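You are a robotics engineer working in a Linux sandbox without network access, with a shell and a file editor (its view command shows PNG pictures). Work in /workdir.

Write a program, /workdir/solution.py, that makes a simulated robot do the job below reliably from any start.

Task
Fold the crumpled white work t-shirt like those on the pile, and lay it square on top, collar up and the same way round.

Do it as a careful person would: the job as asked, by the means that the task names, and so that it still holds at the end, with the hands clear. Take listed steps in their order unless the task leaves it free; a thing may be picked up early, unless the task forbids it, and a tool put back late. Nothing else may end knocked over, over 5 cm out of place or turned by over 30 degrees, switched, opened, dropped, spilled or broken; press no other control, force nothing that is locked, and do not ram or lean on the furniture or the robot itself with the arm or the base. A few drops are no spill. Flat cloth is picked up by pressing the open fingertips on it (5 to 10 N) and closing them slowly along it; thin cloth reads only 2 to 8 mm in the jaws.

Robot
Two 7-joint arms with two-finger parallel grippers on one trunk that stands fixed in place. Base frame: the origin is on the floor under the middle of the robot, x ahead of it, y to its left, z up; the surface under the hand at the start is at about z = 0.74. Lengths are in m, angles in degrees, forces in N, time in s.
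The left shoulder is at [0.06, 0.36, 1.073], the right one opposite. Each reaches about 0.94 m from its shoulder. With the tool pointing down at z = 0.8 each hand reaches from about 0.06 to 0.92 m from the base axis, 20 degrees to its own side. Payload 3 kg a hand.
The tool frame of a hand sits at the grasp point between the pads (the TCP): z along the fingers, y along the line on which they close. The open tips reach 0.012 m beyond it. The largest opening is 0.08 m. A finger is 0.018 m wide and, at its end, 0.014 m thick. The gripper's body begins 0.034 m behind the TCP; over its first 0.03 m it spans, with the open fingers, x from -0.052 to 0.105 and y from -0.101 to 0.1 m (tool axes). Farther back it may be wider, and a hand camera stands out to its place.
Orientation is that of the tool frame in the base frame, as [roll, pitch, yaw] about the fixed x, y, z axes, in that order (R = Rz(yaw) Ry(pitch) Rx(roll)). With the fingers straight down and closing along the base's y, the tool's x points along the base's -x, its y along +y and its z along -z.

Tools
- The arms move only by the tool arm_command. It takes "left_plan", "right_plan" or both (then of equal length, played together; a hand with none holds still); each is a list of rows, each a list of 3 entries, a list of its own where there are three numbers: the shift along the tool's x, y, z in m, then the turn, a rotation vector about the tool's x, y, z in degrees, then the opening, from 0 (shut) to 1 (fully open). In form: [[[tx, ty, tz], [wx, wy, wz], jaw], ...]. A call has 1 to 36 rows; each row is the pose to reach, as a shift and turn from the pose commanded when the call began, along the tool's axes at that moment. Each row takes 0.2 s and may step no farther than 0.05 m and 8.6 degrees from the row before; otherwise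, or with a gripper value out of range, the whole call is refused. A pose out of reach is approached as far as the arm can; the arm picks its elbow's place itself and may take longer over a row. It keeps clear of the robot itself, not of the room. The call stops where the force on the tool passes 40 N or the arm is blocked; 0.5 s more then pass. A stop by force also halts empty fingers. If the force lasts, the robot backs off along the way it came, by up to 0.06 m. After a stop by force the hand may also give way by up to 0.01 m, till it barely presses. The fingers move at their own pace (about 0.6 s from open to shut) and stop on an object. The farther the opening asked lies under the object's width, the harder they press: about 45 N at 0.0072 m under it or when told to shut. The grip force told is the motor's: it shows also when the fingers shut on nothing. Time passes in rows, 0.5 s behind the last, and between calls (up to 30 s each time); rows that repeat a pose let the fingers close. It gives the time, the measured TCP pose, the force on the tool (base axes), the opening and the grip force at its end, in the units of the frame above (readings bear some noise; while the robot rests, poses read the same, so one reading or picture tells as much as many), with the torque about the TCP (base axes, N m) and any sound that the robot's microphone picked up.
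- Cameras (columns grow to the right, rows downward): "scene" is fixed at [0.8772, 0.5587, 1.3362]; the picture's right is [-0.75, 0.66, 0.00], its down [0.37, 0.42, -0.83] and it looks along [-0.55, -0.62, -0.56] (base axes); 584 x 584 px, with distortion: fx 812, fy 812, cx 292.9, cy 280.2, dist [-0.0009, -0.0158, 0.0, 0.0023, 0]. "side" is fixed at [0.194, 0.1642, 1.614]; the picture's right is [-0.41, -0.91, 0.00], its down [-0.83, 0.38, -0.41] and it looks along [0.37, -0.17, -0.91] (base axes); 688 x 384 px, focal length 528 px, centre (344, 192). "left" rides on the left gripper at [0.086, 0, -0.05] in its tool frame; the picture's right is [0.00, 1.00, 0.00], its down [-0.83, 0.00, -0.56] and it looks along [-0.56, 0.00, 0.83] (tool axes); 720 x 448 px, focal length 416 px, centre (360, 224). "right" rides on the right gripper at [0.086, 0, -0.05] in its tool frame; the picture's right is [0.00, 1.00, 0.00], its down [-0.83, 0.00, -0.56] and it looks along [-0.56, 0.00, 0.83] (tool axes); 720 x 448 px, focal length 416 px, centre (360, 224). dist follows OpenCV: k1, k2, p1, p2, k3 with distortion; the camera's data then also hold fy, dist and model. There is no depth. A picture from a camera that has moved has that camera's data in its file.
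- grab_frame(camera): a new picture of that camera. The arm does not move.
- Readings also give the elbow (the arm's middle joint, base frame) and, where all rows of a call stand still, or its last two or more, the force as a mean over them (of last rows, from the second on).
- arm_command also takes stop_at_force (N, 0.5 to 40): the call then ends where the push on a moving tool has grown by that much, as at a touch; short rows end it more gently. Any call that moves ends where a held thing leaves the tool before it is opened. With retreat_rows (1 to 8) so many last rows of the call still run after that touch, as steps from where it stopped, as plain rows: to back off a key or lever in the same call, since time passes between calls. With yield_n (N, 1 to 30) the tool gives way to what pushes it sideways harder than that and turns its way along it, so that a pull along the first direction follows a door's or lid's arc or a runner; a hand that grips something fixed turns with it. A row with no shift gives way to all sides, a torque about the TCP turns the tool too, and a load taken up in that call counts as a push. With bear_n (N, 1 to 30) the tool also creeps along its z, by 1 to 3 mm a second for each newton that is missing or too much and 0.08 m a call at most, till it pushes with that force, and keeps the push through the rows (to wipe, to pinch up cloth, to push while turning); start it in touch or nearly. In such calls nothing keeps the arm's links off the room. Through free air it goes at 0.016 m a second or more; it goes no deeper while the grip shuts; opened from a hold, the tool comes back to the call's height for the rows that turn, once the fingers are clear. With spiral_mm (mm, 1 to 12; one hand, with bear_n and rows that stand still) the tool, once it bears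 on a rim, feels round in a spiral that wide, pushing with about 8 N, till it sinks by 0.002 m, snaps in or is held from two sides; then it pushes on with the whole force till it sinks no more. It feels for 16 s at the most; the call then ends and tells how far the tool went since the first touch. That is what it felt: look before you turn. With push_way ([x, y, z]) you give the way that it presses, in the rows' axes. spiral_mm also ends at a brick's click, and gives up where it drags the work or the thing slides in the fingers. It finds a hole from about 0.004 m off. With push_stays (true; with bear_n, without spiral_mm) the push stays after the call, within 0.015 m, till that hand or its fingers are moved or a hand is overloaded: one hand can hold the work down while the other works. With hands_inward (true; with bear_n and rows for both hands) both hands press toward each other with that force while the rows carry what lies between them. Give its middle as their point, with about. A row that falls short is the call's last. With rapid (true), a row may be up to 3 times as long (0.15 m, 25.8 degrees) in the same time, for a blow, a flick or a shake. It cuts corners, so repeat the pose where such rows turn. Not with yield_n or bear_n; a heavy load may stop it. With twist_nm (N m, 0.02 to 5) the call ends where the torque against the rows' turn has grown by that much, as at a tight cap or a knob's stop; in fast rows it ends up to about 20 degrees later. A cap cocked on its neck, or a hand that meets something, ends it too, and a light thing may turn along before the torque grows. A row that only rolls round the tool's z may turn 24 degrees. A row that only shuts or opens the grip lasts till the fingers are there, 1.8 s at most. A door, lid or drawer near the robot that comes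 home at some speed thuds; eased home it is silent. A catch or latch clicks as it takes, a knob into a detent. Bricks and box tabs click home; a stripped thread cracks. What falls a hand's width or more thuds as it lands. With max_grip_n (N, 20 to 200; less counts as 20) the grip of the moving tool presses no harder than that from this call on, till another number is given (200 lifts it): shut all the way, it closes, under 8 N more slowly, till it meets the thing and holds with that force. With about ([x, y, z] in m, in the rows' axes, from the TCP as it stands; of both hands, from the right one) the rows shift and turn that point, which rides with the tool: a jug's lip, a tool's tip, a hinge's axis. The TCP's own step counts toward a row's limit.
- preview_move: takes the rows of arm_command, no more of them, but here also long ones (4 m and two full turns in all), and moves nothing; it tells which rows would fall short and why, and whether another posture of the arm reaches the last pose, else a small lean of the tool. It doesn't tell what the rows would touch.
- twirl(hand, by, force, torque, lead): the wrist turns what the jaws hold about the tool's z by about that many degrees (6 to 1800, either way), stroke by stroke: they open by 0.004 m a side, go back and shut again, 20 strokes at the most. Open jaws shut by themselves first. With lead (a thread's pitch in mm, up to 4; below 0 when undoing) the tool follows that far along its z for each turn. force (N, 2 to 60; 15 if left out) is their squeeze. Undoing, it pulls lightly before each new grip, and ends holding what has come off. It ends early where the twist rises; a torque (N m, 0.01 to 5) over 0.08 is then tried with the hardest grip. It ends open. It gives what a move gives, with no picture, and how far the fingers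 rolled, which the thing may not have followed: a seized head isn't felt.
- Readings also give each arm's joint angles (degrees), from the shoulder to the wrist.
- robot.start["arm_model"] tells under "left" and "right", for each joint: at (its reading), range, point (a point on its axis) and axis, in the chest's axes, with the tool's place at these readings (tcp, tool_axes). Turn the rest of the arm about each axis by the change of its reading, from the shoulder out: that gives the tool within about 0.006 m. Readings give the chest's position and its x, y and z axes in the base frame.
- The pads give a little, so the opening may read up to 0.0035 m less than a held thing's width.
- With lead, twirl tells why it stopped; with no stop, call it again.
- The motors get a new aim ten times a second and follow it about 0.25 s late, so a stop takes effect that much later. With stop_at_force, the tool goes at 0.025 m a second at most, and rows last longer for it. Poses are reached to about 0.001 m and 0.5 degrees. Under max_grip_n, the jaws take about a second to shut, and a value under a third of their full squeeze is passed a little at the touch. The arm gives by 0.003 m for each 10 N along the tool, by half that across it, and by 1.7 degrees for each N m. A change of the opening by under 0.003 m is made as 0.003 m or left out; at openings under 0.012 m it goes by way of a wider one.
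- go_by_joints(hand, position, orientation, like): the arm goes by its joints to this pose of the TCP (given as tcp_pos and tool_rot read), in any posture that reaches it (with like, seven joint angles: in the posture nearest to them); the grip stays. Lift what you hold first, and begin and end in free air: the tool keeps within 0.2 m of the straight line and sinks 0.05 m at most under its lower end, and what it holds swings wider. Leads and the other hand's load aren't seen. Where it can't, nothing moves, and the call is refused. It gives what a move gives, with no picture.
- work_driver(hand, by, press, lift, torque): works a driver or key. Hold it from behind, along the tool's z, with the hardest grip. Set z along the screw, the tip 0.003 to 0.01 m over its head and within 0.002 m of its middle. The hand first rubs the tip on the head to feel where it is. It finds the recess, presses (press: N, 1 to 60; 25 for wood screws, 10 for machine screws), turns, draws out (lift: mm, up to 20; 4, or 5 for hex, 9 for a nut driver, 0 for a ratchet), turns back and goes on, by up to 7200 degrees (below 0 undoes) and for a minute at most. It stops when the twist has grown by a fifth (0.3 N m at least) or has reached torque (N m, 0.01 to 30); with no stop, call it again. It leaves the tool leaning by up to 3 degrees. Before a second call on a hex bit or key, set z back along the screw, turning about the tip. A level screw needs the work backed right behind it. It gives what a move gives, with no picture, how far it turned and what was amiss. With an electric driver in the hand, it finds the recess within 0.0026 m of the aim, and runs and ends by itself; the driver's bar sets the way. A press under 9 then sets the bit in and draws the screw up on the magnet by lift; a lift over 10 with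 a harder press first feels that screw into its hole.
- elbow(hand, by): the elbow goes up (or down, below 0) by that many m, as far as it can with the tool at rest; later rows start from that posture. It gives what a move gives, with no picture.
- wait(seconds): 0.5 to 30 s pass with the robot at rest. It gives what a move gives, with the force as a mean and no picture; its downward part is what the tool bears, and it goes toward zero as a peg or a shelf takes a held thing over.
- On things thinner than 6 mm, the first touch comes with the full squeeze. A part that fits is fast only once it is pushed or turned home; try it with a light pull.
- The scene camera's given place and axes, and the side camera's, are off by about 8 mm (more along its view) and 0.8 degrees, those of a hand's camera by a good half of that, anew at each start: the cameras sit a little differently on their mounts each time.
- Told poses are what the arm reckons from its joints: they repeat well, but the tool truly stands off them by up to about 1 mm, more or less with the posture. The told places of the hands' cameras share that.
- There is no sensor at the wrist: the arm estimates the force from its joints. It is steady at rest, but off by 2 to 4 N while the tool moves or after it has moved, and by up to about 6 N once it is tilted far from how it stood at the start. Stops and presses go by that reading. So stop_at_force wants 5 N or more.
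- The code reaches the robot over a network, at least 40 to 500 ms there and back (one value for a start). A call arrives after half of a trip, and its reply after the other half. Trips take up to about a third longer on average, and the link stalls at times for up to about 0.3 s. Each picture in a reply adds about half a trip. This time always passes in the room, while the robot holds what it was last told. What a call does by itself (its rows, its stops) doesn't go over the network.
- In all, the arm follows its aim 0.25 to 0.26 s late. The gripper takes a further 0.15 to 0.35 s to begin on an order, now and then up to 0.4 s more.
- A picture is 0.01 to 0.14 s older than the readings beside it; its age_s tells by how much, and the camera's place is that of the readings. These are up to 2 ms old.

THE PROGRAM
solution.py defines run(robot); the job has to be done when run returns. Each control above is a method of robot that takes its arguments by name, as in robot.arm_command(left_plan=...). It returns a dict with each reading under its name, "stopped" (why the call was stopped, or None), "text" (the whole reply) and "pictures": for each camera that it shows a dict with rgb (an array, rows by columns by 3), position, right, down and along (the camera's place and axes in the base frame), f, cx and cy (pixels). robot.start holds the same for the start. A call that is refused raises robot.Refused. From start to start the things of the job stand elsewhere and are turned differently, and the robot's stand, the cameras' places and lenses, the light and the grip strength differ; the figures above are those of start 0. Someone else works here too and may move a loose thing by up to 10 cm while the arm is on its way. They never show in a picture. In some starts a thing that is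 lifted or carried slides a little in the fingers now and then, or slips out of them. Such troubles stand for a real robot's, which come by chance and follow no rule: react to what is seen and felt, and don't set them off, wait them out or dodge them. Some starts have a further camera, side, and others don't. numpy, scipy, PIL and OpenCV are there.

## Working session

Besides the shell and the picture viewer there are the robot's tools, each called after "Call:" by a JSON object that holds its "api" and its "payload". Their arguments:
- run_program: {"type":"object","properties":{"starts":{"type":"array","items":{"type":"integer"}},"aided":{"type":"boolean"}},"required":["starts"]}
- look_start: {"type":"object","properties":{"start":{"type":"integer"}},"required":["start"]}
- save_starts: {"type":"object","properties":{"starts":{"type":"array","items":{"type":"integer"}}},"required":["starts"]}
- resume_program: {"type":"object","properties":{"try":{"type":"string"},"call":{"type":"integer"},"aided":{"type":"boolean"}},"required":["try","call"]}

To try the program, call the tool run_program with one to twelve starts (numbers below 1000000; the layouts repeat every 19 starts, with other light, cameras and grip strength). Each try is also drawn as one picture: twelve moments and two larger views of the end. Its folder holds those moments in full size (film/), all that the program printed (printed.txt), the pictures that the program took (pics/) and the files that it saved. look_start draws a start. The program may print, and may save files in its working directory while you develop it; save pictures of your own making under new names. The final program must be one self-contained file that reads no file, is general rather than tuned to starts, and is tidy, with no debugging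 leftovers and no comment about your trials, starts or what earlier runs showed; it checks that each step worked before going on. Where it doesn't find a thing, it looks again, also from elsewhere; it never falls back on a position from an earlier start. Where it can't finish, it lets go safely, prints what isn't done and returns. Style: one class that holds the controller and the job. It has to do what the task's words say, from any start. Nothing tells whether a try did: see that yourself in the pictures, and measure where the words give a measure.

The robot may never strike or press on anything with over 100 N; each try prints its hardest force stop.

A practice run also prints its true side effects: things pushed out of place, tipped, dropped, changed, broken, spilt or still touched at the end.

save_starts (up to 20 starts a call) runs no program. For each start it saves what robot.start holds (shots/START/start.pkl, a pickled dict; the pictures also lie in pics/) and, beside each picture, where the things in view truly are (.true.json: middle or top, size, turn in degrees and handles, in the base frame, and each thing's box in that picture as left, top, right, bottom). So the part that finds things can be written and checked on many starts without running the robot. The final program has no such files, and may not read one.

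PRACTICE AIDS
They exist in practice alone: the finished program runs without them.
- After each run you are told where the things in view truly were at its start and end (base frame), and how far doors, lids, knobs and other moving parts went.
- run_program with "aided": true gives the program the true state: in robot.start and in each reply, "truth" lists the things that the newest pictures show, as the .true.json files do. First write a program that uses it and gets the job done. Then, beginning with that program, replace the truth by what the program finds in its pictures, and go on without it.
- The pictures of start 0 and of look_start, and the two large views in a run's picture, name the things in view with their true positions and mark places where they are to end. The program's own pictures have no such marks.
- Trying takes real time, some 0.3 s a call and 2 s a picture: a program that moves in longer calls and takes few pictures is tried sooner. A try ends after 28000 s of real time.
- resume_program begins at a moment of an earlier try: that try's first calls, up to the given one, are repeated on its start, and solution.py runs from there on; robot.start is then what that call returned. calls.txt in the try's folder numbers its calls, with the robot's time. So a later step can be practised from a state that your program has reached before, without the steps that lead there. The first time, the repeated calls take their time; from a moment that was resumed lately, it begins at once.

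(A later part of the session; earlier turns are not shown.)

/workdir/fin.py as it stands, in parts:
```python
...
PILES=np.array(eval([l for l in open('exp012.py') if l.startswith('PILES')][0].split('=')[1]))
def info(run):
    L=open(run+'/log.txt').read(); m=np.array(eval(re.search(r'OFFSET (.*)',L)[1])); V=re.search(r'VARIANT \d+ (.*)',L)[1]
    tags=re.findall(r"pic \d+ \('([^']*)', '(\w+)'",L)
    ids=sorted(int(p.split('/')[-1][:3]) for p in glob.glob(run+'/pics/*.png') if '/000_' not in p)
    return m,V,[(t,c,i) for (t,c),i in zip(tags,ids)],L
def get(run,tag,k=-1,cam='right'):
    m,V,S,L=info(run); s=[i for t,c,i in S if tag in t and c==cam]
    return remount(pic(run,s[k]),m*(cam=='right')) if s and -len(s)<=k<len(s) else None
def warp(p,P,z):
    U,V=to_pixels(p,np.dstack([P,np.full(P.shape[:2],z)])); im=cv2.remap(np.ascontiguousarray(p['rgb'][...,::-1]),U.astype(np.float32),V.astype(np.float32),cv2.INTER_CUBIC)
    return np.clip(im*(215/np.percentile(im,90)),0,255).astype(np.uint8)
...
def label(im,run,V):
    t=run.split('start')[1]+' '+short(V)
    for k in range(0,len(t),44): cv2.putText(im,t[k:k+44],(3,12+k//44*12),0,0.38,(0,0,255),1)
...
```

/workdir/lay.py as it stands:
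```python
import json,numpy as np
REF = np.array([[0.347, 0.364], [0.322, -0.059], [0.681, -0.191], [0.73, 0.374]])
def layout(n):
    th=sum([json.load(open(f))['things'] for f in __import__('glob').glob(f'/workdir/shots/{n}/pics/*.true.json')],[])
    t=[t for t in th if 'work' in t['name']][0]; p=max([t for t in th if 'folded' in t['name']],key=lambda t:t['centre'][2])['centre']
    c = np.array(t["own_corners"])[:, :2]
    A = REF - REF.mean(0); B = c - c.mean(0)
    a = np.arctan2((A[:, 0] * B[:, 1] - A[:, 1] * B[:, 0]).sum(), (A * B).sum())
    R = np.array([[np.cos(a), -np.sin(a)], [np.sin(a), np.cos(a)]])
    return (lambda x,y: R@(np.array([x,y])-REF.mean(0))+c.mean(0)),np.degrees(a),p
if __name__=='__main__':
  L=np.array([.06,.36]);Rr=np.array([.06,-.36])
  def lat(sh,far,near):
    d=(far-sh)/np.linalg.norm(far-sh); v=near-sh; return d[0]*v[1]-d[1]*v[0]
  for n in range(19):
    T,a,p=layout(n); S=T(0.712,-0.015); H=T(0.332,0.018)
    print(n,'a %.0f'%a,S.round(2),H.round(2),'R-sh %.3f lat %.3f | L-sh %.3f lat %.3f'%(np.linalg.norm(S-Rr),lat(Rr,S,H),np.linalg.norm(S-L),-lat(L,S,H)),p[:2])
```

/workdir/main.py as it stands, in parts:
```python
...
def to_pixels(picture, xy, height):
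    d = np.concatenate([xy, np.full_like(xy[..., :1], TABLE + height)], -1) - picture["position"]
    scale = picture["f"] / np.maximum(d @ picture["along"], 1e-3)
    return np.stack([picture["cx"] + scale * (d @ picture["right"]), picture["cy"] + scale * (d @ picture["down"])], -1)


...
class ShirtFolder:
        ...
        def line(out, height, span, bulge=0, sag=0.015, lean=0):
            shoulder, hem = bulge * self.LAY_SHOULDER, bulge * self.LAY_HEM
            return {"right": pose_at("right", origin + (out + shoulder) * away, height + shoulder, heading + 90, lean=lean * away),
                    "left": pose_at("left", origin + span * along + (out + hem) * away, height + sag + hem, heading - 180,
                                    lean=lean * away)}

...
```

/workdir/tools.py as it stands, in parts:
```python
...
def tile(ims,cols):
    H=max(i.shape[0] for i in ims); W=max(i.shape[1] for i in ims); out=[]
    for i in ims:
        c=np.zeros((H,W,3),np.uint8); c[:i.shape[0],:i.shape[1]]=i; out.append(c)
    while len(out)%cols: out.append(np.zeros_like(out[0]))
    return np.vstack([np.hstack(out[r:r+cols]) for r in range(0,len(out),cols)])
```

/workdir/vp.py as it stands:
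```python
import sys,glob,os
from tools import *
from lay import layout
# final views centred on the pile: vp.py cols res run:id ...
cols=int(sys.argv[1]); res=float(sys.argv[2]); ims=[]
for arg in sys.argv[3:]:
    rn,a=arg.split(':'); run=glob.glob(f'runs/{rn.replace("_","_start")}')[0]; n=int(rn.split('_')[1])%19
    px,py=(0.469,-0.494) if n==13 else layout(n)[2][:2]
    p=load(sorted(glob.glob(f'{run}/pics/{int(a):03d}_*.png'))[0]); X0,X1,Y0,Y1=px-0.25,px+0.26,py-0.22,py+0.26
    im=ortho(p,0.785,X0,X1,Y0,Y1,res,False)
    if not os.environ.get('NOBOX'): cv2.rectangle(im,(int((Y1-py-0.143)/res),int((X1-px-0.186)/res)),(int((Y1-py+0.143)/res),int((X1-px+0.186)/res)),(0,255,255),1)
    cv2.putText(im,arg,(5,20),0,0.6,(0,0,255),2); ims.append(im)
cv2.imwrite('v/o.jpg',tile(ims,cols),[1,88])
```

Call:
{"api": "run_program", "payload": {"starts": [62,81,100,119,138,157,176,195,214,68,87,106]}}

```text
start 62: the program ran to its end; ended at 83 s after 30 calls; force stops 0; side effects: none; picture: runs/015_start62/film.png
truly, at the start (base frame, m): white work t-shirt middle [0.555, 0.088, 0.752], its own corners (two of the hem, then the upper outer ends) [[0.28, 0.275, 0.742], [0.34, -0.145, 0.742], [0.718, -0.202, 0.757], [0.653, 0.361, 0.741]], the middle of its top edge [0.707, 0.097, 0.745], 55% lying open; folded white t-shirt middle [0.469, -0.444, 0.769], turned -89.0 degrees; folded white t-shirt middle [0.486, -0.439, 0.749], turned -91.0 degrees
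truly, at the end (base frame, m): white work t-shirt middle [0.438, -0.456, 0.789], its own corners (two of the hem, then the upper outer ends) [[0.561, -0.354, 0.789], [0.567, -0.541, 0.781], [0.568, -0.473, 0.78], [0.507, -0.355, 0.795]], the middle of its top edge [0.624, -0.458, 0.781], 33% lying open

start 81: the program ran to its end; ended at 89 s after 33 calls; force stops 0; side effects: none; picture: runs/015_start81/film.png
truly, at the start (base frame, m): white work t-shirt middle [0.554, 0.088, 0.752], its own corners (two of the hem, then the upper outer ends) [[0.28, 0.275, 0.742], [0.34, -0.145, 0.742], [0.718, -0.202, 0.757], [0.653, 0.361, 0.741]], the middle of its top edge [0.707, 0.097, 0.745], 55% lying open; folded white t-shirt middle [0.469, -0.444, 0.769], turned -89.0 degrees; folded white t-shirt middle [0.486, -0.439, 0.749], turned -91.0 degrees
truly, at the end (base frame, m): white work t-shirt middle [0.447, -0.453, 0.792], its own corners (two of the hem, then the upper outer ends) [[0.556, -0.366, 0.788], [0.536, -0.507, 0.794], [0.54, -0.455, 0.787], [0.51, -0.372, 0.802]], the middle of its top edge [0.653, -0.439, 0.781], 34% lying open

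start 100: the program ran to its end; ended at 88 s after 33 calls; force stops 0; side effects: none; picture: runs/015_start100/film.png
truly, at the start (base frame, m): white work t-shirt middle [0.555, 0.088, 0.752], its own corners (two of the hem, then the upper outer ends) [[0.28, 0.275, 0.742], [0.34, -0.145, 0.742], [0.718, -0.202, 0.757], [0.653, 0.361, 0.741]], the middle of its top edge [0.707, 0.097, 0.745], 55% lying open; folded white t-shirt middle [0.469, -0.444, 0.769], turned -89.0 degrees; folded white t-shirt middle [0.486, -0.439, 0.749], turned -91.0 degrees
truly, at the end (base frame, m): white work t-shirt middle [0.44, -0.454, 0.793], its own corners (two of the hem, then the upper outer ends) [[0.566, -0.365, 0.788], [0.567, -0.534, 0.781], [0.539, -0.44, 0.786], [0.515, -0.373, 0.796]], the middle of its top edge [0.62, -0.447, 0.781], 31% lying open

start 119: the program ran to its end; ended at 90 s after 33 calls; force stops 0; side effects: none; picture: runs/015_start119/film.png
truly, at the start (base frame, m): white work t-shirt middle [0.555, 0.088, 0.752], its own corners (two of the hem, then the upper outer ends) [[0.28, 0.275, 0.742], [0.34, -0.145, 0.742], [0.718, -0.202, 0.757], [0.653, 0.361, 0.741]], the middle of its top edge [0.707, 0.097, 0.745], 55% lying open; folded white t-shirt middle [0.469, -0.444, 0.769], turned -89.0 degrees; folded white t-shirt middle [0.486, -0.439, 0.749], turned -91.0 degrees
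truly, at the end (base frame, m): white work t-shirt middle [0.45, -0.442, 0.792], its own corners (two of the hem, then the upper outer ends) [[0.551, -0.354, 0.783], [0.521, -0.487, 0.788], [0.575, -0.42, 0.788], [0.532, -0.371, 0.785]], the middle of its top edge [0.655, -0.394, 0.778], 32% lying open

start 138: the program ran to its end; ended at 82 s after 33 calls; force stops 0; side effects: none; picture: runs/015_start138/film.png
truly, at the start (base frame, m): white work t-shirt middle [0.555, 0.088, 0.752], its own corners (two of the hem, then the upper outer ends) [[0.28, 0.275, 0.742], [0.34, -0.145, 0.742], [0.718, -0.202, 0.757], [0.653, 0.361, 0.741]], the middle of its top edge [0.707, 0.097, 0.745], 55% lying open; folded white t-shirt middle [0.469, -0.444, 0.769], turned -89.0 degrees; folded white t-shirt middle [0.486, -0.439, 0.749], turned -91.0 degrees
truly, at the end (base frame, m): white work t-shirt middle [0.444, -0.444, 0.792], its own corners (two of the hem, then the upper outer ends) [[0.577, -0.281, 0.755], [0.574, -0.508, 0.783], [0.551, -0.431, 0.783], [0.52, -0.387, 0.784]], the middle of its top edge [0.617, -0.431, 0.781], 30% lying open

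start 157: the program ran to its end; ended at 91 s after 33 calls; force stops 0; side effects: none; picture: runs/015_start157/film.png
truly, at the start (base frame, m): white work t-shirt middle [0.554, 0.088, 0.752], its own corners (two of the hem, then the upper outer ends) [[0.28, 0.275, 0.742], [0.34, -0.145, 0.742], [0.718, -0.202, 0.757], [0.653, 0.361, 0.741]], the middle of its top edge [0.707, 0.097, 0.745], 55% lying open; folded white t-shirt middle [0.469, -0.444, 0.769], turned -89.0 degrees; folded white t-shirt middle [0.486, -0.439, 0.749], turned -91.0 degrees
truly, at the end (base frame, m): white work t-shirt middle [0.453, -0.44, 0.793], its own corners (two of the hem, then the upper outer ends) [[0.571, -0.317, 0.781], [0.528, -0.51, 0.788], [0.589, -0.461, 0.78], [0.537, -0.405, 0.784]], the middle of its top edge [0.648, -0.414, 0.785], 31% lying open

start 176: the program ran to its end; ended at 86 s after 33 calls; force stops 0; side effects: none; picture: runs/015_start176/film.png
truly, at the start (base frame, m): white work t-shirt middle [0.555, 0.088, 0.752], its own corners (two of the hem, then the upper outer ends) [[0.28, 0.275, 0.742], [0.34, -0.145, 0.742], [0.718, -0.202, 0.757], [0.653, 0.361, 0.741]], the middle of its top edge [0.707, 0.097, 0.745], 55% lying open; folded white t-shirt middle [0.469, -0.444, 0.769], turned -89.0 degrees; folded white t-shirt middle [0.486, -0.439, 0.749], turned -91.0 degrees
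truly, at the end (base frame, m): white work t-shirt middle [0.45, -0.448, 0.791], its own corners (two of the hem, then the upper outer ends) [[0.538, -0.298, 0.742], [0.552, -0.524, 0.783], [0.571, -0.455, 0.78], [0.525, -0.377, 0.786]], the middle of its top edge [0.648, -0.447, 0.781], 34% lying open

start 195: the program ran to its end; ended at 88 s after 33 calls; force stops 0; side effects: none; picture: runs/015_start195/film.png
truly, at the start (base frame, m): white work t-shirt middle [0.555, 0.088, 0.752], its own corners (two of the hem, then the upper outer ends) [[0.28, 0.275, 0.742], [0.34, -0.145, 0.742], [0.718, -0.202, 0.757], [0.653, 0.361, 0.741]], the middle of its top edge [0.707, 0.097, 0.745], 55% lying open; folded white t-shirt middle [0.469, -0.444, 0.769], turned -89.0 degrees; folded white t-shirt middle [0.486, -0.439, 0.749], turned -91.0 degrees
truly, at the end (base frame, m): white work t-shirt middle [0.451, -0.447, 0.793], its own corners (two of the hem, then the upper outer ends) [[0.56, -0.384, 0.781], [0.53, -0.523, 0.796], [0.549, -0.462, 0.789], [0.525, -0.393, 0.796]], the middle of its top edge [0.662, -0.395, 0.77], 33% lying open

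start 214: the program ran to its end; ended at 78 s after 31 calls; force stops 0; side effects: none; picture: runs/015_start214/film.png
truly, at the start (base frame, m): white work t-shirt middle [0.555, 0.088, 0.752], its own corners (two of the hem, then the upper outer ends) [[0.28, 0.275, 0.742], [0.34, -0.145, 0.742], [0.718, -0.202, 0.757], [0.653, 0.361, 0.741]], the middle of its top edge [0.707, 0.097, 0.745], 55% lying open; folded white t-shirt middle [0.469, -0.444, 0.769], turned -89.0 degrees; folded white t-shirt middle [0.486, -0.439, 0.749], turned -91.0 degrees
truly, at the end (base frame, m): white work t-shirt middle [0.449, -0.457, 0.79], its own corners (two of the hem, then the upper outer ends) [[0.575, -0.343, 0.792], [0.552, -0.538, 0.78], [0.603, -0.495, 0.78], [0.529, -0.353, 0.788]], the middle of its top edge [0.647, -0.449, 0.781], 34% lying open

start 68: the program ran to its end; ended at 114 s after 39 calls; force stops 0; side effects: none; picture: runs/015_start68/film.png
truly, at the start (base frame, m): white work t-shirt middle [0.535, 0.09, 0.752], its own corners (two of the hem, then the upper outer ends) [[0.256, 0.272, 0.742], [0.325, -0.147, 0.742], [0.704, -0.197, 0.757], [0.628, 0.365, 0.741]], the middle of its top edge [0.688, 0.103, 0.746], 55% lying open; folded white t-shirt middle [0.419, -0.444, 0.769], turned -89.0 degrees
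truly, at the end (base frame, m): white work t-shirt middle [0.398, -0.389, 0.787], its own corners (two of the hem, then the upper outer ends) [[0.44, -0.152, 0.742], [0.343, -0.209, 0.742], [0.419, -0.501, 0.798], [0.385, -0.249, 0.746]], the middle of its top edge [0.578, -0.455, 0.781], 37% lying open

start 87: the program ran to its end; ended at 90 s after 28 calls; force stops 0; side effects: work shirt is still touched; picture: runs/015_start87/film.png
truly, at the start (base frame, m): white work t-shirt middle [0.535, 0.09, 0.752], its own corners (two of the hem, then the upper outer ends) [[0.256, 0.272, 0.742], [0.325, -0.147, 0.742], [0.704, -0.197, 0.757], [0.628, 0.365, 0.741]], the middle of its top edge [0.688, 0.103, 0.746], 55% lying open; folded white t-shirt middle [0.419, -0.444, 0.769], turned -89.0 degrees; folded white t-shirt middle [0.436, -0.439, 0.749], turned -91.0 degrees
truly, at the end (base frame, m): white work t-shirt middle [0.487, 0.293, 0.753], its own corners (two of the hem, then the upper outer ends) [[0.531, 0.321, 0.741], [0.483, 0.283, 0.742], [0.557, 0.212, 0.741], [0.538, 0.252, 0.761]], the middle of its top edge [0.532, 0.125, 0.742], 30% lying open
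~^^^^^^^^^^^^^
  File "solution.py", line 715, in by_shoulders
    if not self.pinch(self.abreast(c, hd, 0.03, span, self.PJ, 25), mask): raise Unfinished("no grip")
                                                                           ^^^^^^^^^^^^^^^^^^^^^^^^^^^
<run_path>.Unfinished: no grip

start 106: the program ran to its end; ended at 104 s after 39 calls; force stops 0; side effects: none; picture: runs/015_start106/film.png
truly, at the start (base frame, m): white work t-shirt middle [0.535, 0.09, 0.752], its own corners (two of the hem, then the upper outer ends) [[0.256, 0.272, 0.742], [0.325, -0.147, 0.742], [0.704, -0.197, 0.757], [0.628, 0.365, 0.741]], the middle of its top edge [0.688, 0.103, 0.746], 55% lying open
truly, at the end (base frame, m): white work t-shirt middle [0.402, -0.398, 0.788], its own corners (two of the hem, then the upper outer ends) [[0.441, -0.164, 0.742], [0.361, -0.232, 0.742], [0.443, -0.511, 0.791], [0.407, -0.343, 0.78]], the middle of its top edge [0.568, -0.463, 0.781], 35% lying open
```

```bash
cd /workdir && python fin.py f 015 && cp v/o.jpg v/a.jpg; python fin.py s 015 && cp v/o.jpg v/b.jpg; grep -h "pinch<grip_across.*g=[12]\|PACKET\|EDGE\|FAIL" runs/015_*/log.txt | sed 's/F=\[[^]]*\]//g; s/q=\[[^]]*\]//g' | cut -c1-200
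```

```text
[29.4] lay_in_z<do_job FAIL stopped in row 4 (left hand): the force on the tool changed by as much as was asked; the commanded pose now lies on the row's line, as far along as the tool got | l [0.4804
PACKET namespace(centre=array([0.48542566, 0.29455468]), heading=np.float64(-68.36406674051005), length=np.float64(0.37487214199398833), width=np.float64(0.3097362546788588))
EDGE [np.float64(-0.16079580690225273), np.float64(-0.13963037400166023)] -0.18743607099699416 0.18743607099699416
[29.5] lay_in_z<do_job FAIL stopped in row 4 (left hand): the force on the tool changed by as much as was asked; the commanded pose now lies on the row's line, as far along as the tool got | l [0.4808
[61.8] pinch<grip_across   | l [0.6777, 0.1761, 0.7583]  w=0.0076 g=19.5  | r [0.5064, 0.1398, 0.7575]  w=0.007 g=14.2 
[16.9] pinch<grip_side FAIL stopped in row 8 (right hand): the held thing left the tool; the commanded pose is now the measured one | l [0.3275, -0.0121, 0.757]  w=0.011 g=0.7  | r [0.7037, -0.003, 0.
[58.0] pinch<grip_across   | l [0.6919, 0.1884, 0.7591]  w=0.0077 g=22.7  | r [0.5215, 0.1587, 0.7582]  w=0.0067 g=19.8 
[30.7] lay_in_z<do_job FAIL stopped in row 4 (left hand): the force on the tool changed by as much as was asked; the commanded pose now lies on the row's line, as far along as the tool got | l [0.4818
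[62.0] pinch<grip_across   | l [0.6809, 0.1719, 0.7586]  w=0.008 g=23.9  | r [0.509, 0.1355, 0.7579]  w=0.0064 g=21.3 
[25.4] lay_in_z<do_job FAIL stopped in row 3 (left hand): the force on the tool changed by as much as was asked; the commanded pose now lies on the row's line, as far along as the tool got | l [0.484,
[55.5] pinch<grip_across   | l [0.7023, 0.1816, 0.7592]  w=0.0066 g=24.6  | r [0.4949, 0.139, 0.7574]  w=0.006 g=24.6 
[27.1] lay_in_z<do_job FAIL stopped in row 4 (right hand): the force on the tool changed by as much as was asked; the commanded pose now lies on the row's line, as far along as the tool got | l [0.477
[60.6] pinch<grip_across   | l [0.6883, 0.1888, 0.7566]  w=0.0058 g=22.3  | r [0.4903, 0.1479, 0.7578]  w=0.0066 g=19.3 
[60.7] pinch<grip_across   | l [0.7022, 0.1904, 0.7583]  w=0.0083 g=17.5  | r [0.4931, 0.1494, 0.7589]  w=0.0087 g=22.2 
[58.8] pinch<grip_across   | l [0.7186, 0.1905, 0.7575]  w=0.0084 g=10.2  | r [0.4944, 0.1458, 0.7574]  w=0.0076 g=10.9 
[54.7] pinch<grip_across   | l [0.6784, 0.1548, 0.7558]  w=0.0048 g=40.9  | r [0.4526, 0.0617, 0.7579]  w=0.007 g=26.7 
PACKET namespace(centre=array([0.49270093, 0.27601146]), heading=np.float64(-67.72316682192537), length=np.float64(0.37922305149175817), width=np.float64(0.29530326181009514))
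EDGE [np.float64(-0.16434708167109796), np.float64(-0.14595519083163547)] -0.18961152574587906 0.18961152574587906
[65.3] pinch<grip_across   | l [0.6939, 0.1961, 0.7571]  w=0.0046 g=31.1  | r [0.4894, 0.1555, 0.7573]  w=0.007 g=19.7 
[63.9] pinch<grip_across   | l [0.6706, 0.1651, 0.7563]  w=0.0056 g=22.3  | r [0.4509, 0.0773, 0.7592]  w=0.0079 g=15.6 
PACKET namespace(centre=array([0.49940237, 0.29744729]), heading=np.float64(-67.00613492953468), length=np.float64(0.35683912667073486), width=np.float64(0.31369516487982374))
EDGE [np.float64(-0.1601174780739437), np.float64(-0.1350339135260249)] -0.1784195633353675 0.17841956333536743
```

View /workdir/v/a.jpg

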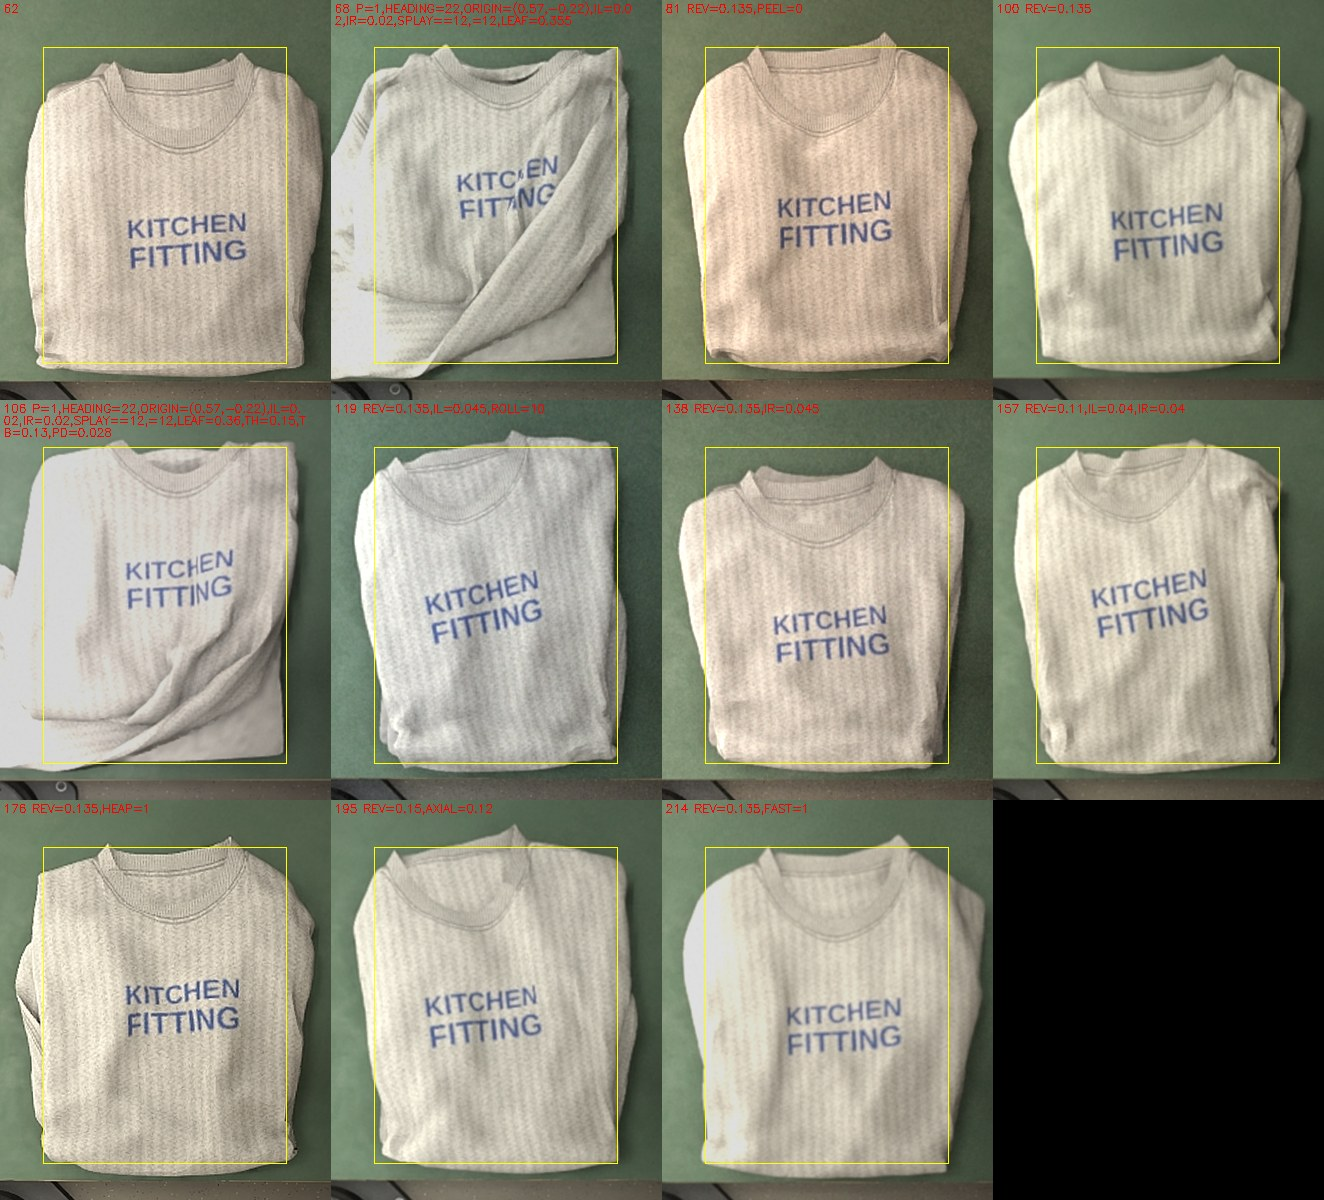

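View /workdir/v/b.jpg

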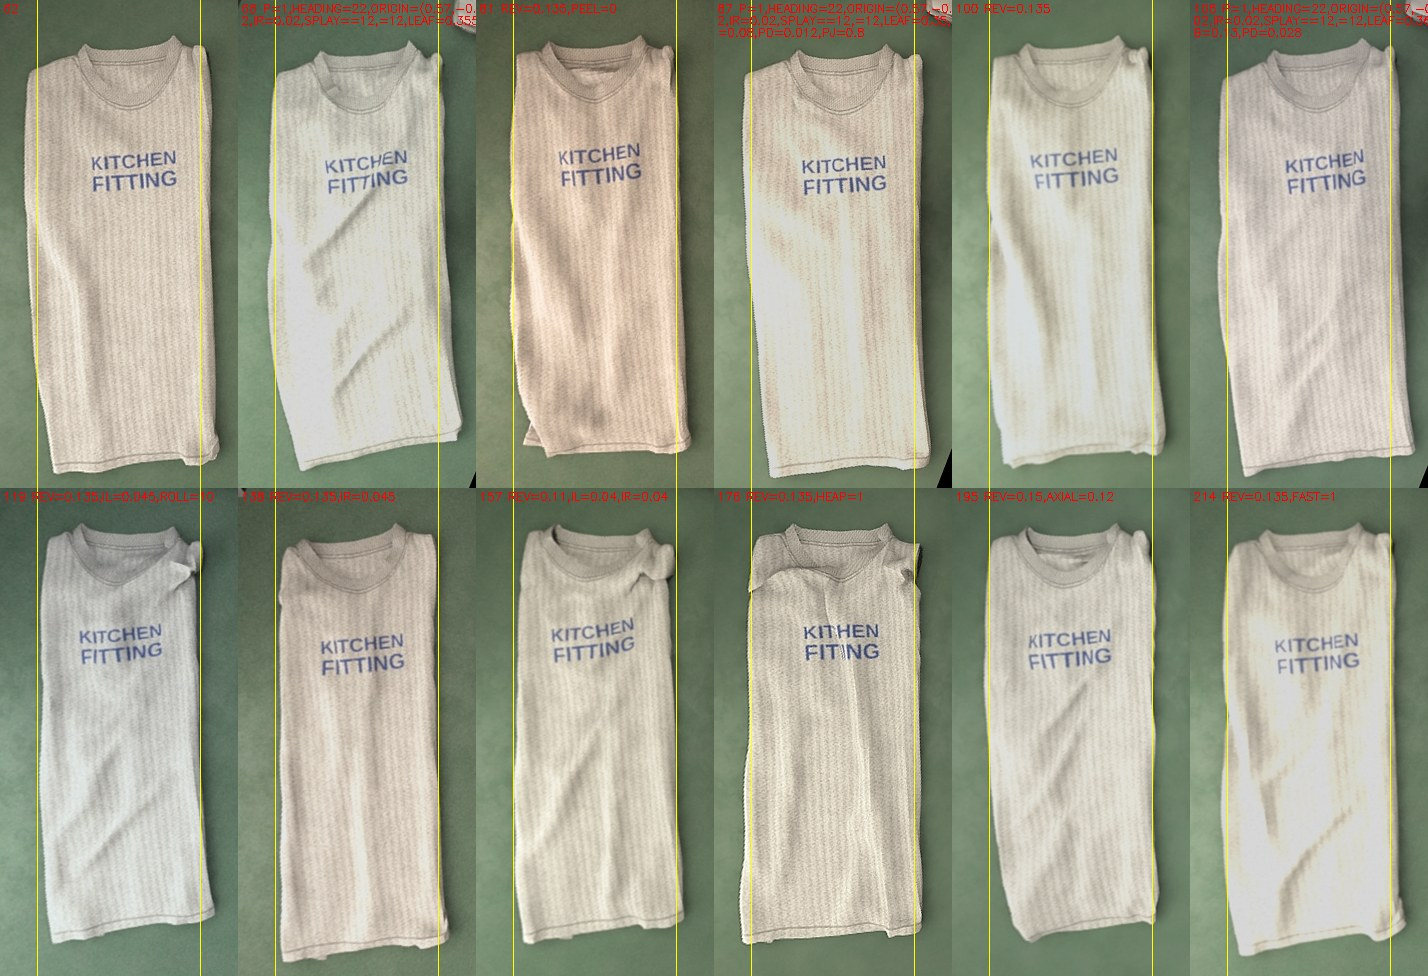

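```bash
cd /workdir && cat > /tmp/t.py <<'E'
import sys; sys.path.insert(0,'/workdir')
import fin,cv2,numpy as np,tools,re
ims=[]
for s in (68,87,106):
    run=f'runs/015_start{s}'; p=fin.get(run,'look_at<by_shoulders'); L=fin.info(run)[3]
    c=np.array(eval(re.search(r'PACKET namespace\(centre=array\((\[.*?\])',L)[1])); h=np.radians(-68); u=np.array([np.cos(h),np.sin(h)]); v=np.array([-u[1],u[0]])
    a,b=np.meshgrid(np.arange(0.235,-0.225,-0.00115),np.arange(0.19,-0.19,-0.00115),indexing='ij'); im=fin.warp(p,c+a[...,None]*u+b[...,None]*v,0.755); fin.label(im,run,''); ims.append(im)
for s in (62,81,100,119,138,157,176,195,68):
    run=f'runs/015_start{s}'; p=fin.get(run,'lay_on_pile',cam='scene'); im=p['rgb'][:400,60:391,::-1].copy(); im=np.clip(im*(230/np.percentile(im,97)),0,255).astype(np.uint8); fin.label(im,run,''); ims.append(im)
cv2.imwrite('v/o.jpg',tools.tile(ims,4),[1,88])
E
python /tmp/t.py
```

```text
(no output)
```

View /workdir/v/o.jpg

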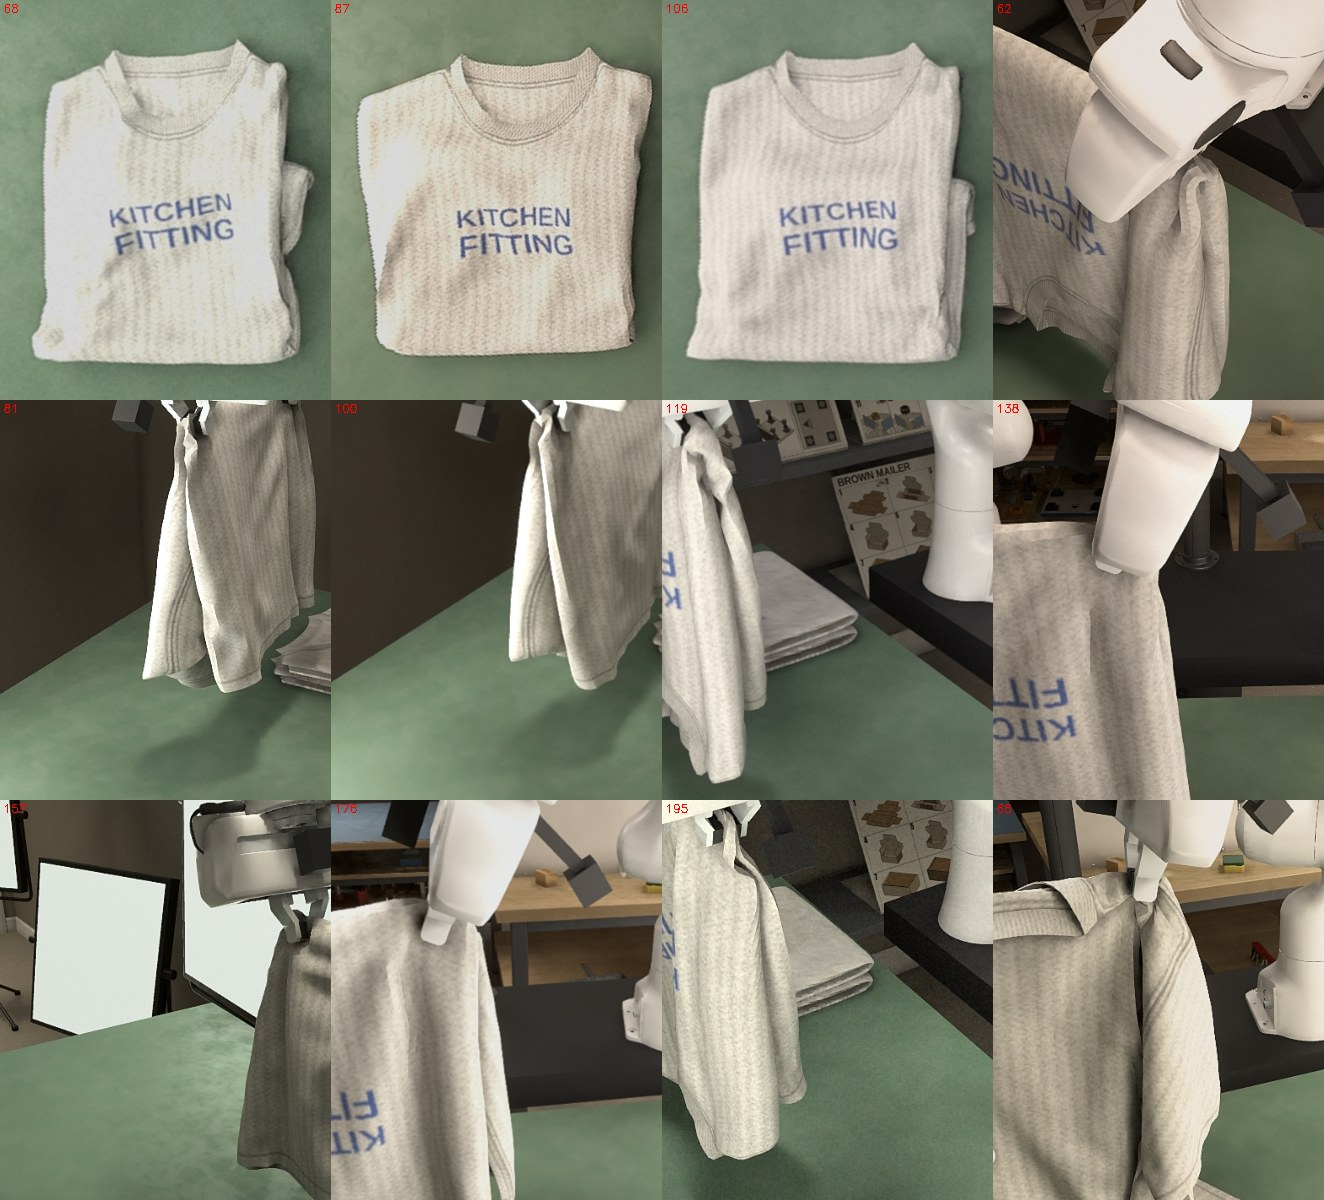

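```bash
cd /workdir && for r in runs/010_* runs/011_* runs/012_*; do [ -f $r/log.txt ] && echo $r $(head -1 $r/log.txt | grep -o "'inset': [0-9.]*\|'splay': [0-9.]*\|'strokes': [0-9]*\|'tilt': [0-9]*") $(grep -o "^strip.*" $r/log.txt | cut -c1-130) $(ls $r/pics | grep right.png | tail -2 | tr '\n' ' '); done; ls runs | cut -c1-3 | uniq -c
```

```text
runs/010_start0 000_right.png
runs/010_start1 000_right.png
runs/010_start10 000_right.png
runs/010_start11 000_right.png
runs/010_start2 000_right.png
runs/010_start3 000_right.png
runs/010_start4 000_right.png
runs/010_start5 000_right.png
runs/010_start6 000_right.png
runs/010_start7 000_right.png
runs/010_start8 000_right.png
runs/010_start9 000_right.png
runs/011_start0 'inset': 0.06 strip 13.4 len 0.660 0.06:0.007+0.290 0.14:0.001+0.304 0.22:0.002+0.309 0.30:0.000+0.314 0.38:0.005+0.304 0.46:0.006+0.297 0.54:0. 020_right.png 037_right.png
runs/011_start10 'strokes': 2 'inset': 0.03 'splay': 6 'tilt': 12 strip 11.1 len 0.679 0.06:0.000+0.275 0.14:0.006+0.274 0.22:0.010+0.278 0.30:0.014+0.283 0.38:0.016+0.284 0.46:0.013+0.289 0.54:0. 019_right.png 040_right.png
runs/011_start11 'inset': 0.03 'splay': 6 strip 13.0 len 0.669 0.06:0.002+0.247 0.14:0.006+0.256 0.22:0.010+0.258 0.30:0.012+0.262 0.38:0.011+0.265 0.46:0.012+0.269 0.54:0. 020_right.png 036_right.png
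runs/011_start12 'inset': 0.02 'splay': 0 'tilt': 20 strip 12.0 len 0.658 0.06:0.000+0.258 0.14:0.002+0.259 0.22:0.009+0.261 0.30:0.016+0.261 0.38:0.023+0.260 0.46:0.025+0.258 0.54:0. 020_right.png 037_right.png
runs/011_start15 'strokes': 2 'tilt': 12 strip 12.7 len 0.677 0.06:0.017+0.248 0.14:0.013+0.259 0.22:0.017+0.266 0.30:0.017+0.274 0.38:0.019+0.276 0.46:0.017+0.284 0.54:0. 041_right.png 050_right.png
runs/011_start16 'inset': 0.06 strip 11.6 len 0.686 0.06:0.008+0.278 0.14:0.000+0.294 0.22:0.004+0.296 0.30:0.012+0.294 0.38:0.020+0.285 0.46:0.015+0.288 0.54:0. 036_right.png 045_right.png
runs/011_start17 'inset': 0.075 'splay': 16 'tilt': 12 strip 14.4 len 0.695 0.06:0.000+0.253 0.14:0.005+0.260 0.22:0.014+0.256 0.30:0.020+0.257 0.38:0.021+0.260 0.46:0.021+0.263 0.54:0. 037_right.png 046_right.png
runs/011_start18 strip 10.9 len 0.686 0.06:0.023+0.251 0.14:0.020+0.263 0.22:0.021+0.267 0.30:0.021+0.269 0.38:0.020+0.277 0.46:0.020+0.279 0.54:0. 020_right.png 037_right.png
runs/011_start2 'tilt': 20 strip 12.2 len 0.687 0.06:0.006+0.281 0.14:0.001+0.292 0.22:0.005+0.293 0.30:0.011+0.291 0.38:0.011+0.290 0.46:0.012+0.284 0.54:0. 021_right.png 038_right.png
runs/011_start5 'inset': 0.03 'splay': 6 'tilt': 12 strip 12.9 len 0.670 0.06:0.006+0.290 0.14:0.001+0.286 0.22:0.002+0.293 0.30:0.002+0.297 0.38:0.003+0.291 0.46:0.004+0.284 0.54:0. 020_right.png 037_right.png
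runs/011_start6 strip 13.3 len 0.670 0.06:0.001+0.286 0.14:0.001+0.292 0.22:0.001+0.297 0.30:0.001+0.302 0.38:0.002+0.298 0.46:0.003+0.291 0.54:0. 020_right.png 036_right.png
runs/011_start9 'tilt': 20 'inset': 0.03 'splay': 6 000_right.png 003_right.png
runs/012_start19 'inset': 0.055 strip 12.0 len 0.675 0.06:0.004+0.268 0.14:0.002+0.283 0.22:0.007+0.280 0.30:0.008+0.282 0.38:0.016+0.276 0.46:0.018+0.269 0.54:0. 034_right.png 041_right.png
runs/012_start20 strip 12.2 len 0.683 0.06:0.003+0.266 0.14:0.005+0.267 0.22:0.009+0.267 0.30:0.011+0.261 0.38:0.011+0.261 0.46:0.011+0.254 0.54:0. 033_right.png 040_right.png
runs/012_start21 strip 11.8 len 0.695 0.06:0.001+0.258 0.14:0.004+0.272 0.22:0.010+0.271 0.30:0.013+0.270 0.38:0.012+0.271 0.46:0.012+0.269 0.54:0. 034_right.png 041_right.png
runs/012_start22 strip 11.6 len 0.671 0.06:0.002+0.280 0.14:0.001+0.289 0.22:0.004+0.286 0.30:0.006+0.283 0.38:0.004+0.289 0.46:0.002+0.289 0.54:0. 036_right.png 043_right.png
runs/012_start23 strip 13.4 len 0.671 0.06:0.003+0.281 0.14:0.003+0.290 0.22:0.009+0.285 0.30:0.013+0.282 0.38:0.016+0.277 0.46:0.015+0.264 0.54:0. 036_right.png 043_right.png
runs/012_start25 strip 11.7 len 0.693 0.06:0.000+0.259 0.14:0.003+0.264 0.22:0.007+0.262 0.30:0.006+0.265 0.38:0.007+0.262 0.46:0.008+0.258 0.54:0. 035_right.png 042_right.png
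runs/012_start26 strip 12.3 len 0.691 0.06:0.001+0.263 0.14:0.001+0.279 0.22:0.005+0.280 0.30:0.005+0.282 0.38:0.005+0.283 0.46:0.003+0.287 0.54:0. 033_right.png 040_right.png
runs/012_start27 'inset': 0.055 strip 12.5 len 0.674 0.06:0.004+0.273 0.14:0.000+0.282 0.22:0.002+0.283 0.30:0.000+0.284 0.38:0.002+0.284 0.46:0.002+0.280 0.54:0. 034_right.png 041_right.png
runs/012_start28 strip -1.7 len 1.009 0.06:0.008+0.352 0.14:0.002+0.360 0.22:0.002+0.360 0.30:0.029+0.304 0.38:0.141+0.246 0.46:0.112+0.276 0.54:0. 015_right.png 031_right.png
runs/012_start31 strip 11.6 len 0.665 0.06:0.000+0.280 0.14:0.005+0.275 0.22:0.011+0.270 0.30:0.013+0.275 0.38:0.013+0.275 0.46:0.012+0.269 0.54:0. 034_right.png 041_right.png
runs/012_start32 strip 13.9 len 0.695 0.06:0.001+0.266 0.14:0.001+0.285 0.22:0.003+0.282 0.30:0.003+0.279 0.38:0.007+0.281 0.46:0.007+0.286 0.54:0. 035_right.png 042_right.png
runs/012_start33 strip 12.2 len 0.674 0.06:0.001+0.269 0.14:0.002+0.274 0.22:0.007+0.271 0.30:0.008+0.269 0.38:0.008+0.269 0.46:0.007+0.267 0.54:0. 034_right.png 041_right.png
      1 002
      3 003
      8 004
      8 005
      1 006
     12 007
     12 008
     12 009
     12 010
     12 011
     12 012
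     12 013
     12 015
```

```bash
cd /workdir && python vp.py 4 0.0014 011_0:37 011_10:40 011_11:36 011_12:37 011_15:41 011_16:36 011_17:37 011_18:37 011_2:38 011_5:37 011_6:36 012_19:34 012_27:34 012_22:36 012_23:36 012_26:33
```

```text
(no output)
```

View /workdir/v/o.jpg

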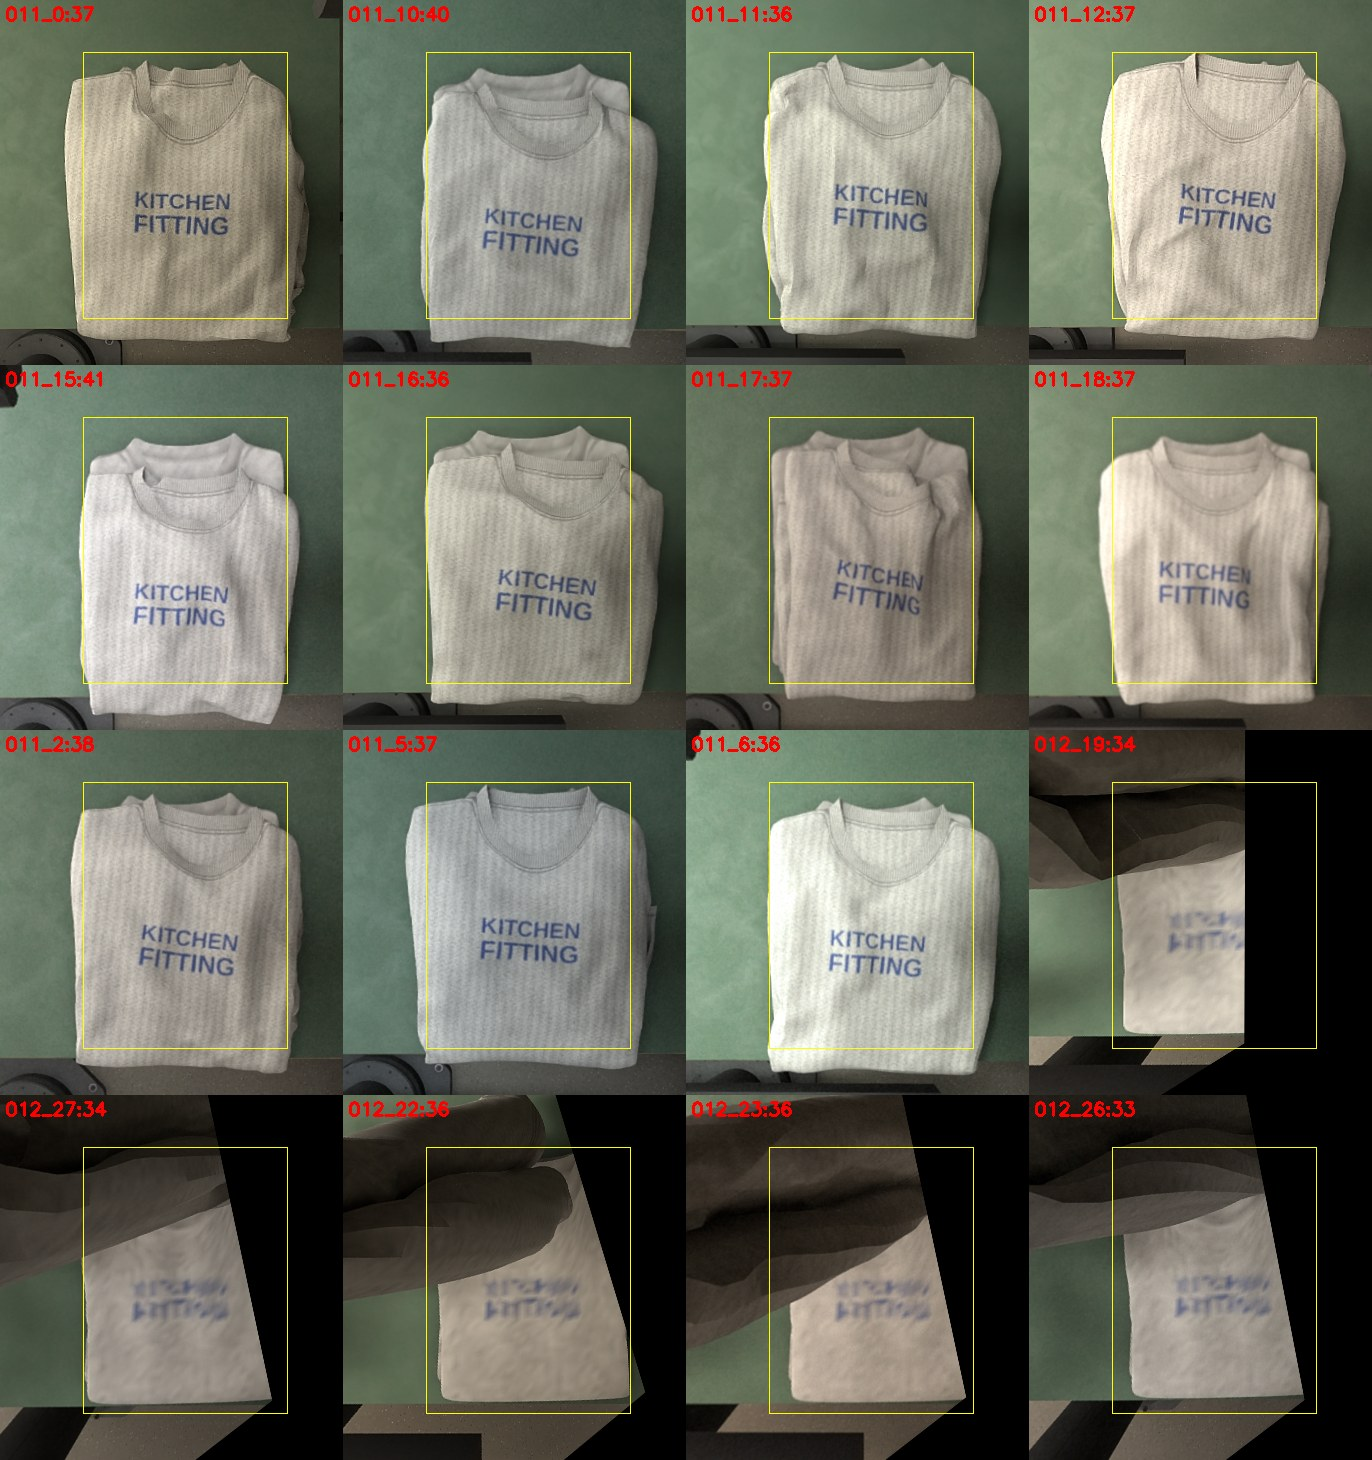

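```bash
cd /workdir && cat > /tmp/t.py <<'E'
import sys; sys.path.insert(0,'/workdir')
import fin,cv2,numpy as np,tools,re
ims=[]
for r in ('015_start62','015_start81','013_start41','013_start39','013_start44','013_start50'):
    run=f'runs/{r}'; p=fin.get(run,'look_at<do_job'); im=p['rgb'][...,::-1].copy(); im=np.clip(im*(230/np.percentile(im,97)),0,255).astype(np.uint8)
    n=int(r.split('start')[1])%19; px,py=fin.PILES[n]
    for dy in (0.225,0.35,0.5):
      for z,c in((0.74,(0,255,255)),(0.95,(0,0,255))):
        U,V=fin.to_pixels(p,np.array([[[px-0.1,py-dy,z],[px+0.3,py-dy,z]]])); cv2.line(im,(int(U[0,0]),int(V[0,0])),(int(U[0,1]),int(V[0,1])),c,1)
    fin.label(im,run,''); ims.append(im)
cv2.imwrite('v/o.jpg',tools.tile(ims,2),[1,88])
E
python /tmp/t.py; cat gap.py | head -40
```

```text
import kin,numpy as np
def chain(h,q):
    p,R,pts=kin.fk(h,q); return np.array(pts+[p-0.10*R[:,2],p])
def gaps(ql,qr):
    A,B=chain('left',ql),chain('right',qr); t=np.linspace(0,1,12)[:,None]; out=[]
    for i in range(8):
        for j in range(8):
            a=A[i]+(A[i+1]-A[i])*t; b=B[j]+(B[j+1]-B[j])*t
            out.append((round(float(np.linalg.norm(a[:,None]-b,axis=2).min()),3),i,j))
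    return sorted(out)
if __name__=='__main__':
    ql,qr=[54.2, 72.7, 43.7, 48.6, -43.6, 56.8, -3.0],[-13.0, -0.7, -38.4, 152.8, -2.7, 44.4, -139.1]
    print(chain('left',ql).round(3),chain('right',qr).round(3)); print(gaps(ql,qr)[:14])
    import re,glob
    for f in sorted(glob.glob('runs/01[12]_*/log.txt')):
        L=[l for l in open(f) if '] lay' in l]
        if len(L)<2: continue
        q=[eval(x) for x in re.findall(r'q=(\[.*?\])',L[-1])]
        g=gaps(*q); print(f[5:-8],re.findall(r'\| l (\[.*?\])',L[-1])[0],[x for x in g if x[1]<7 or x[2]<7][:2],[x for x in g if x[2]<4][:1],'STOP' if 'stopped' in L[-1] else '')
```

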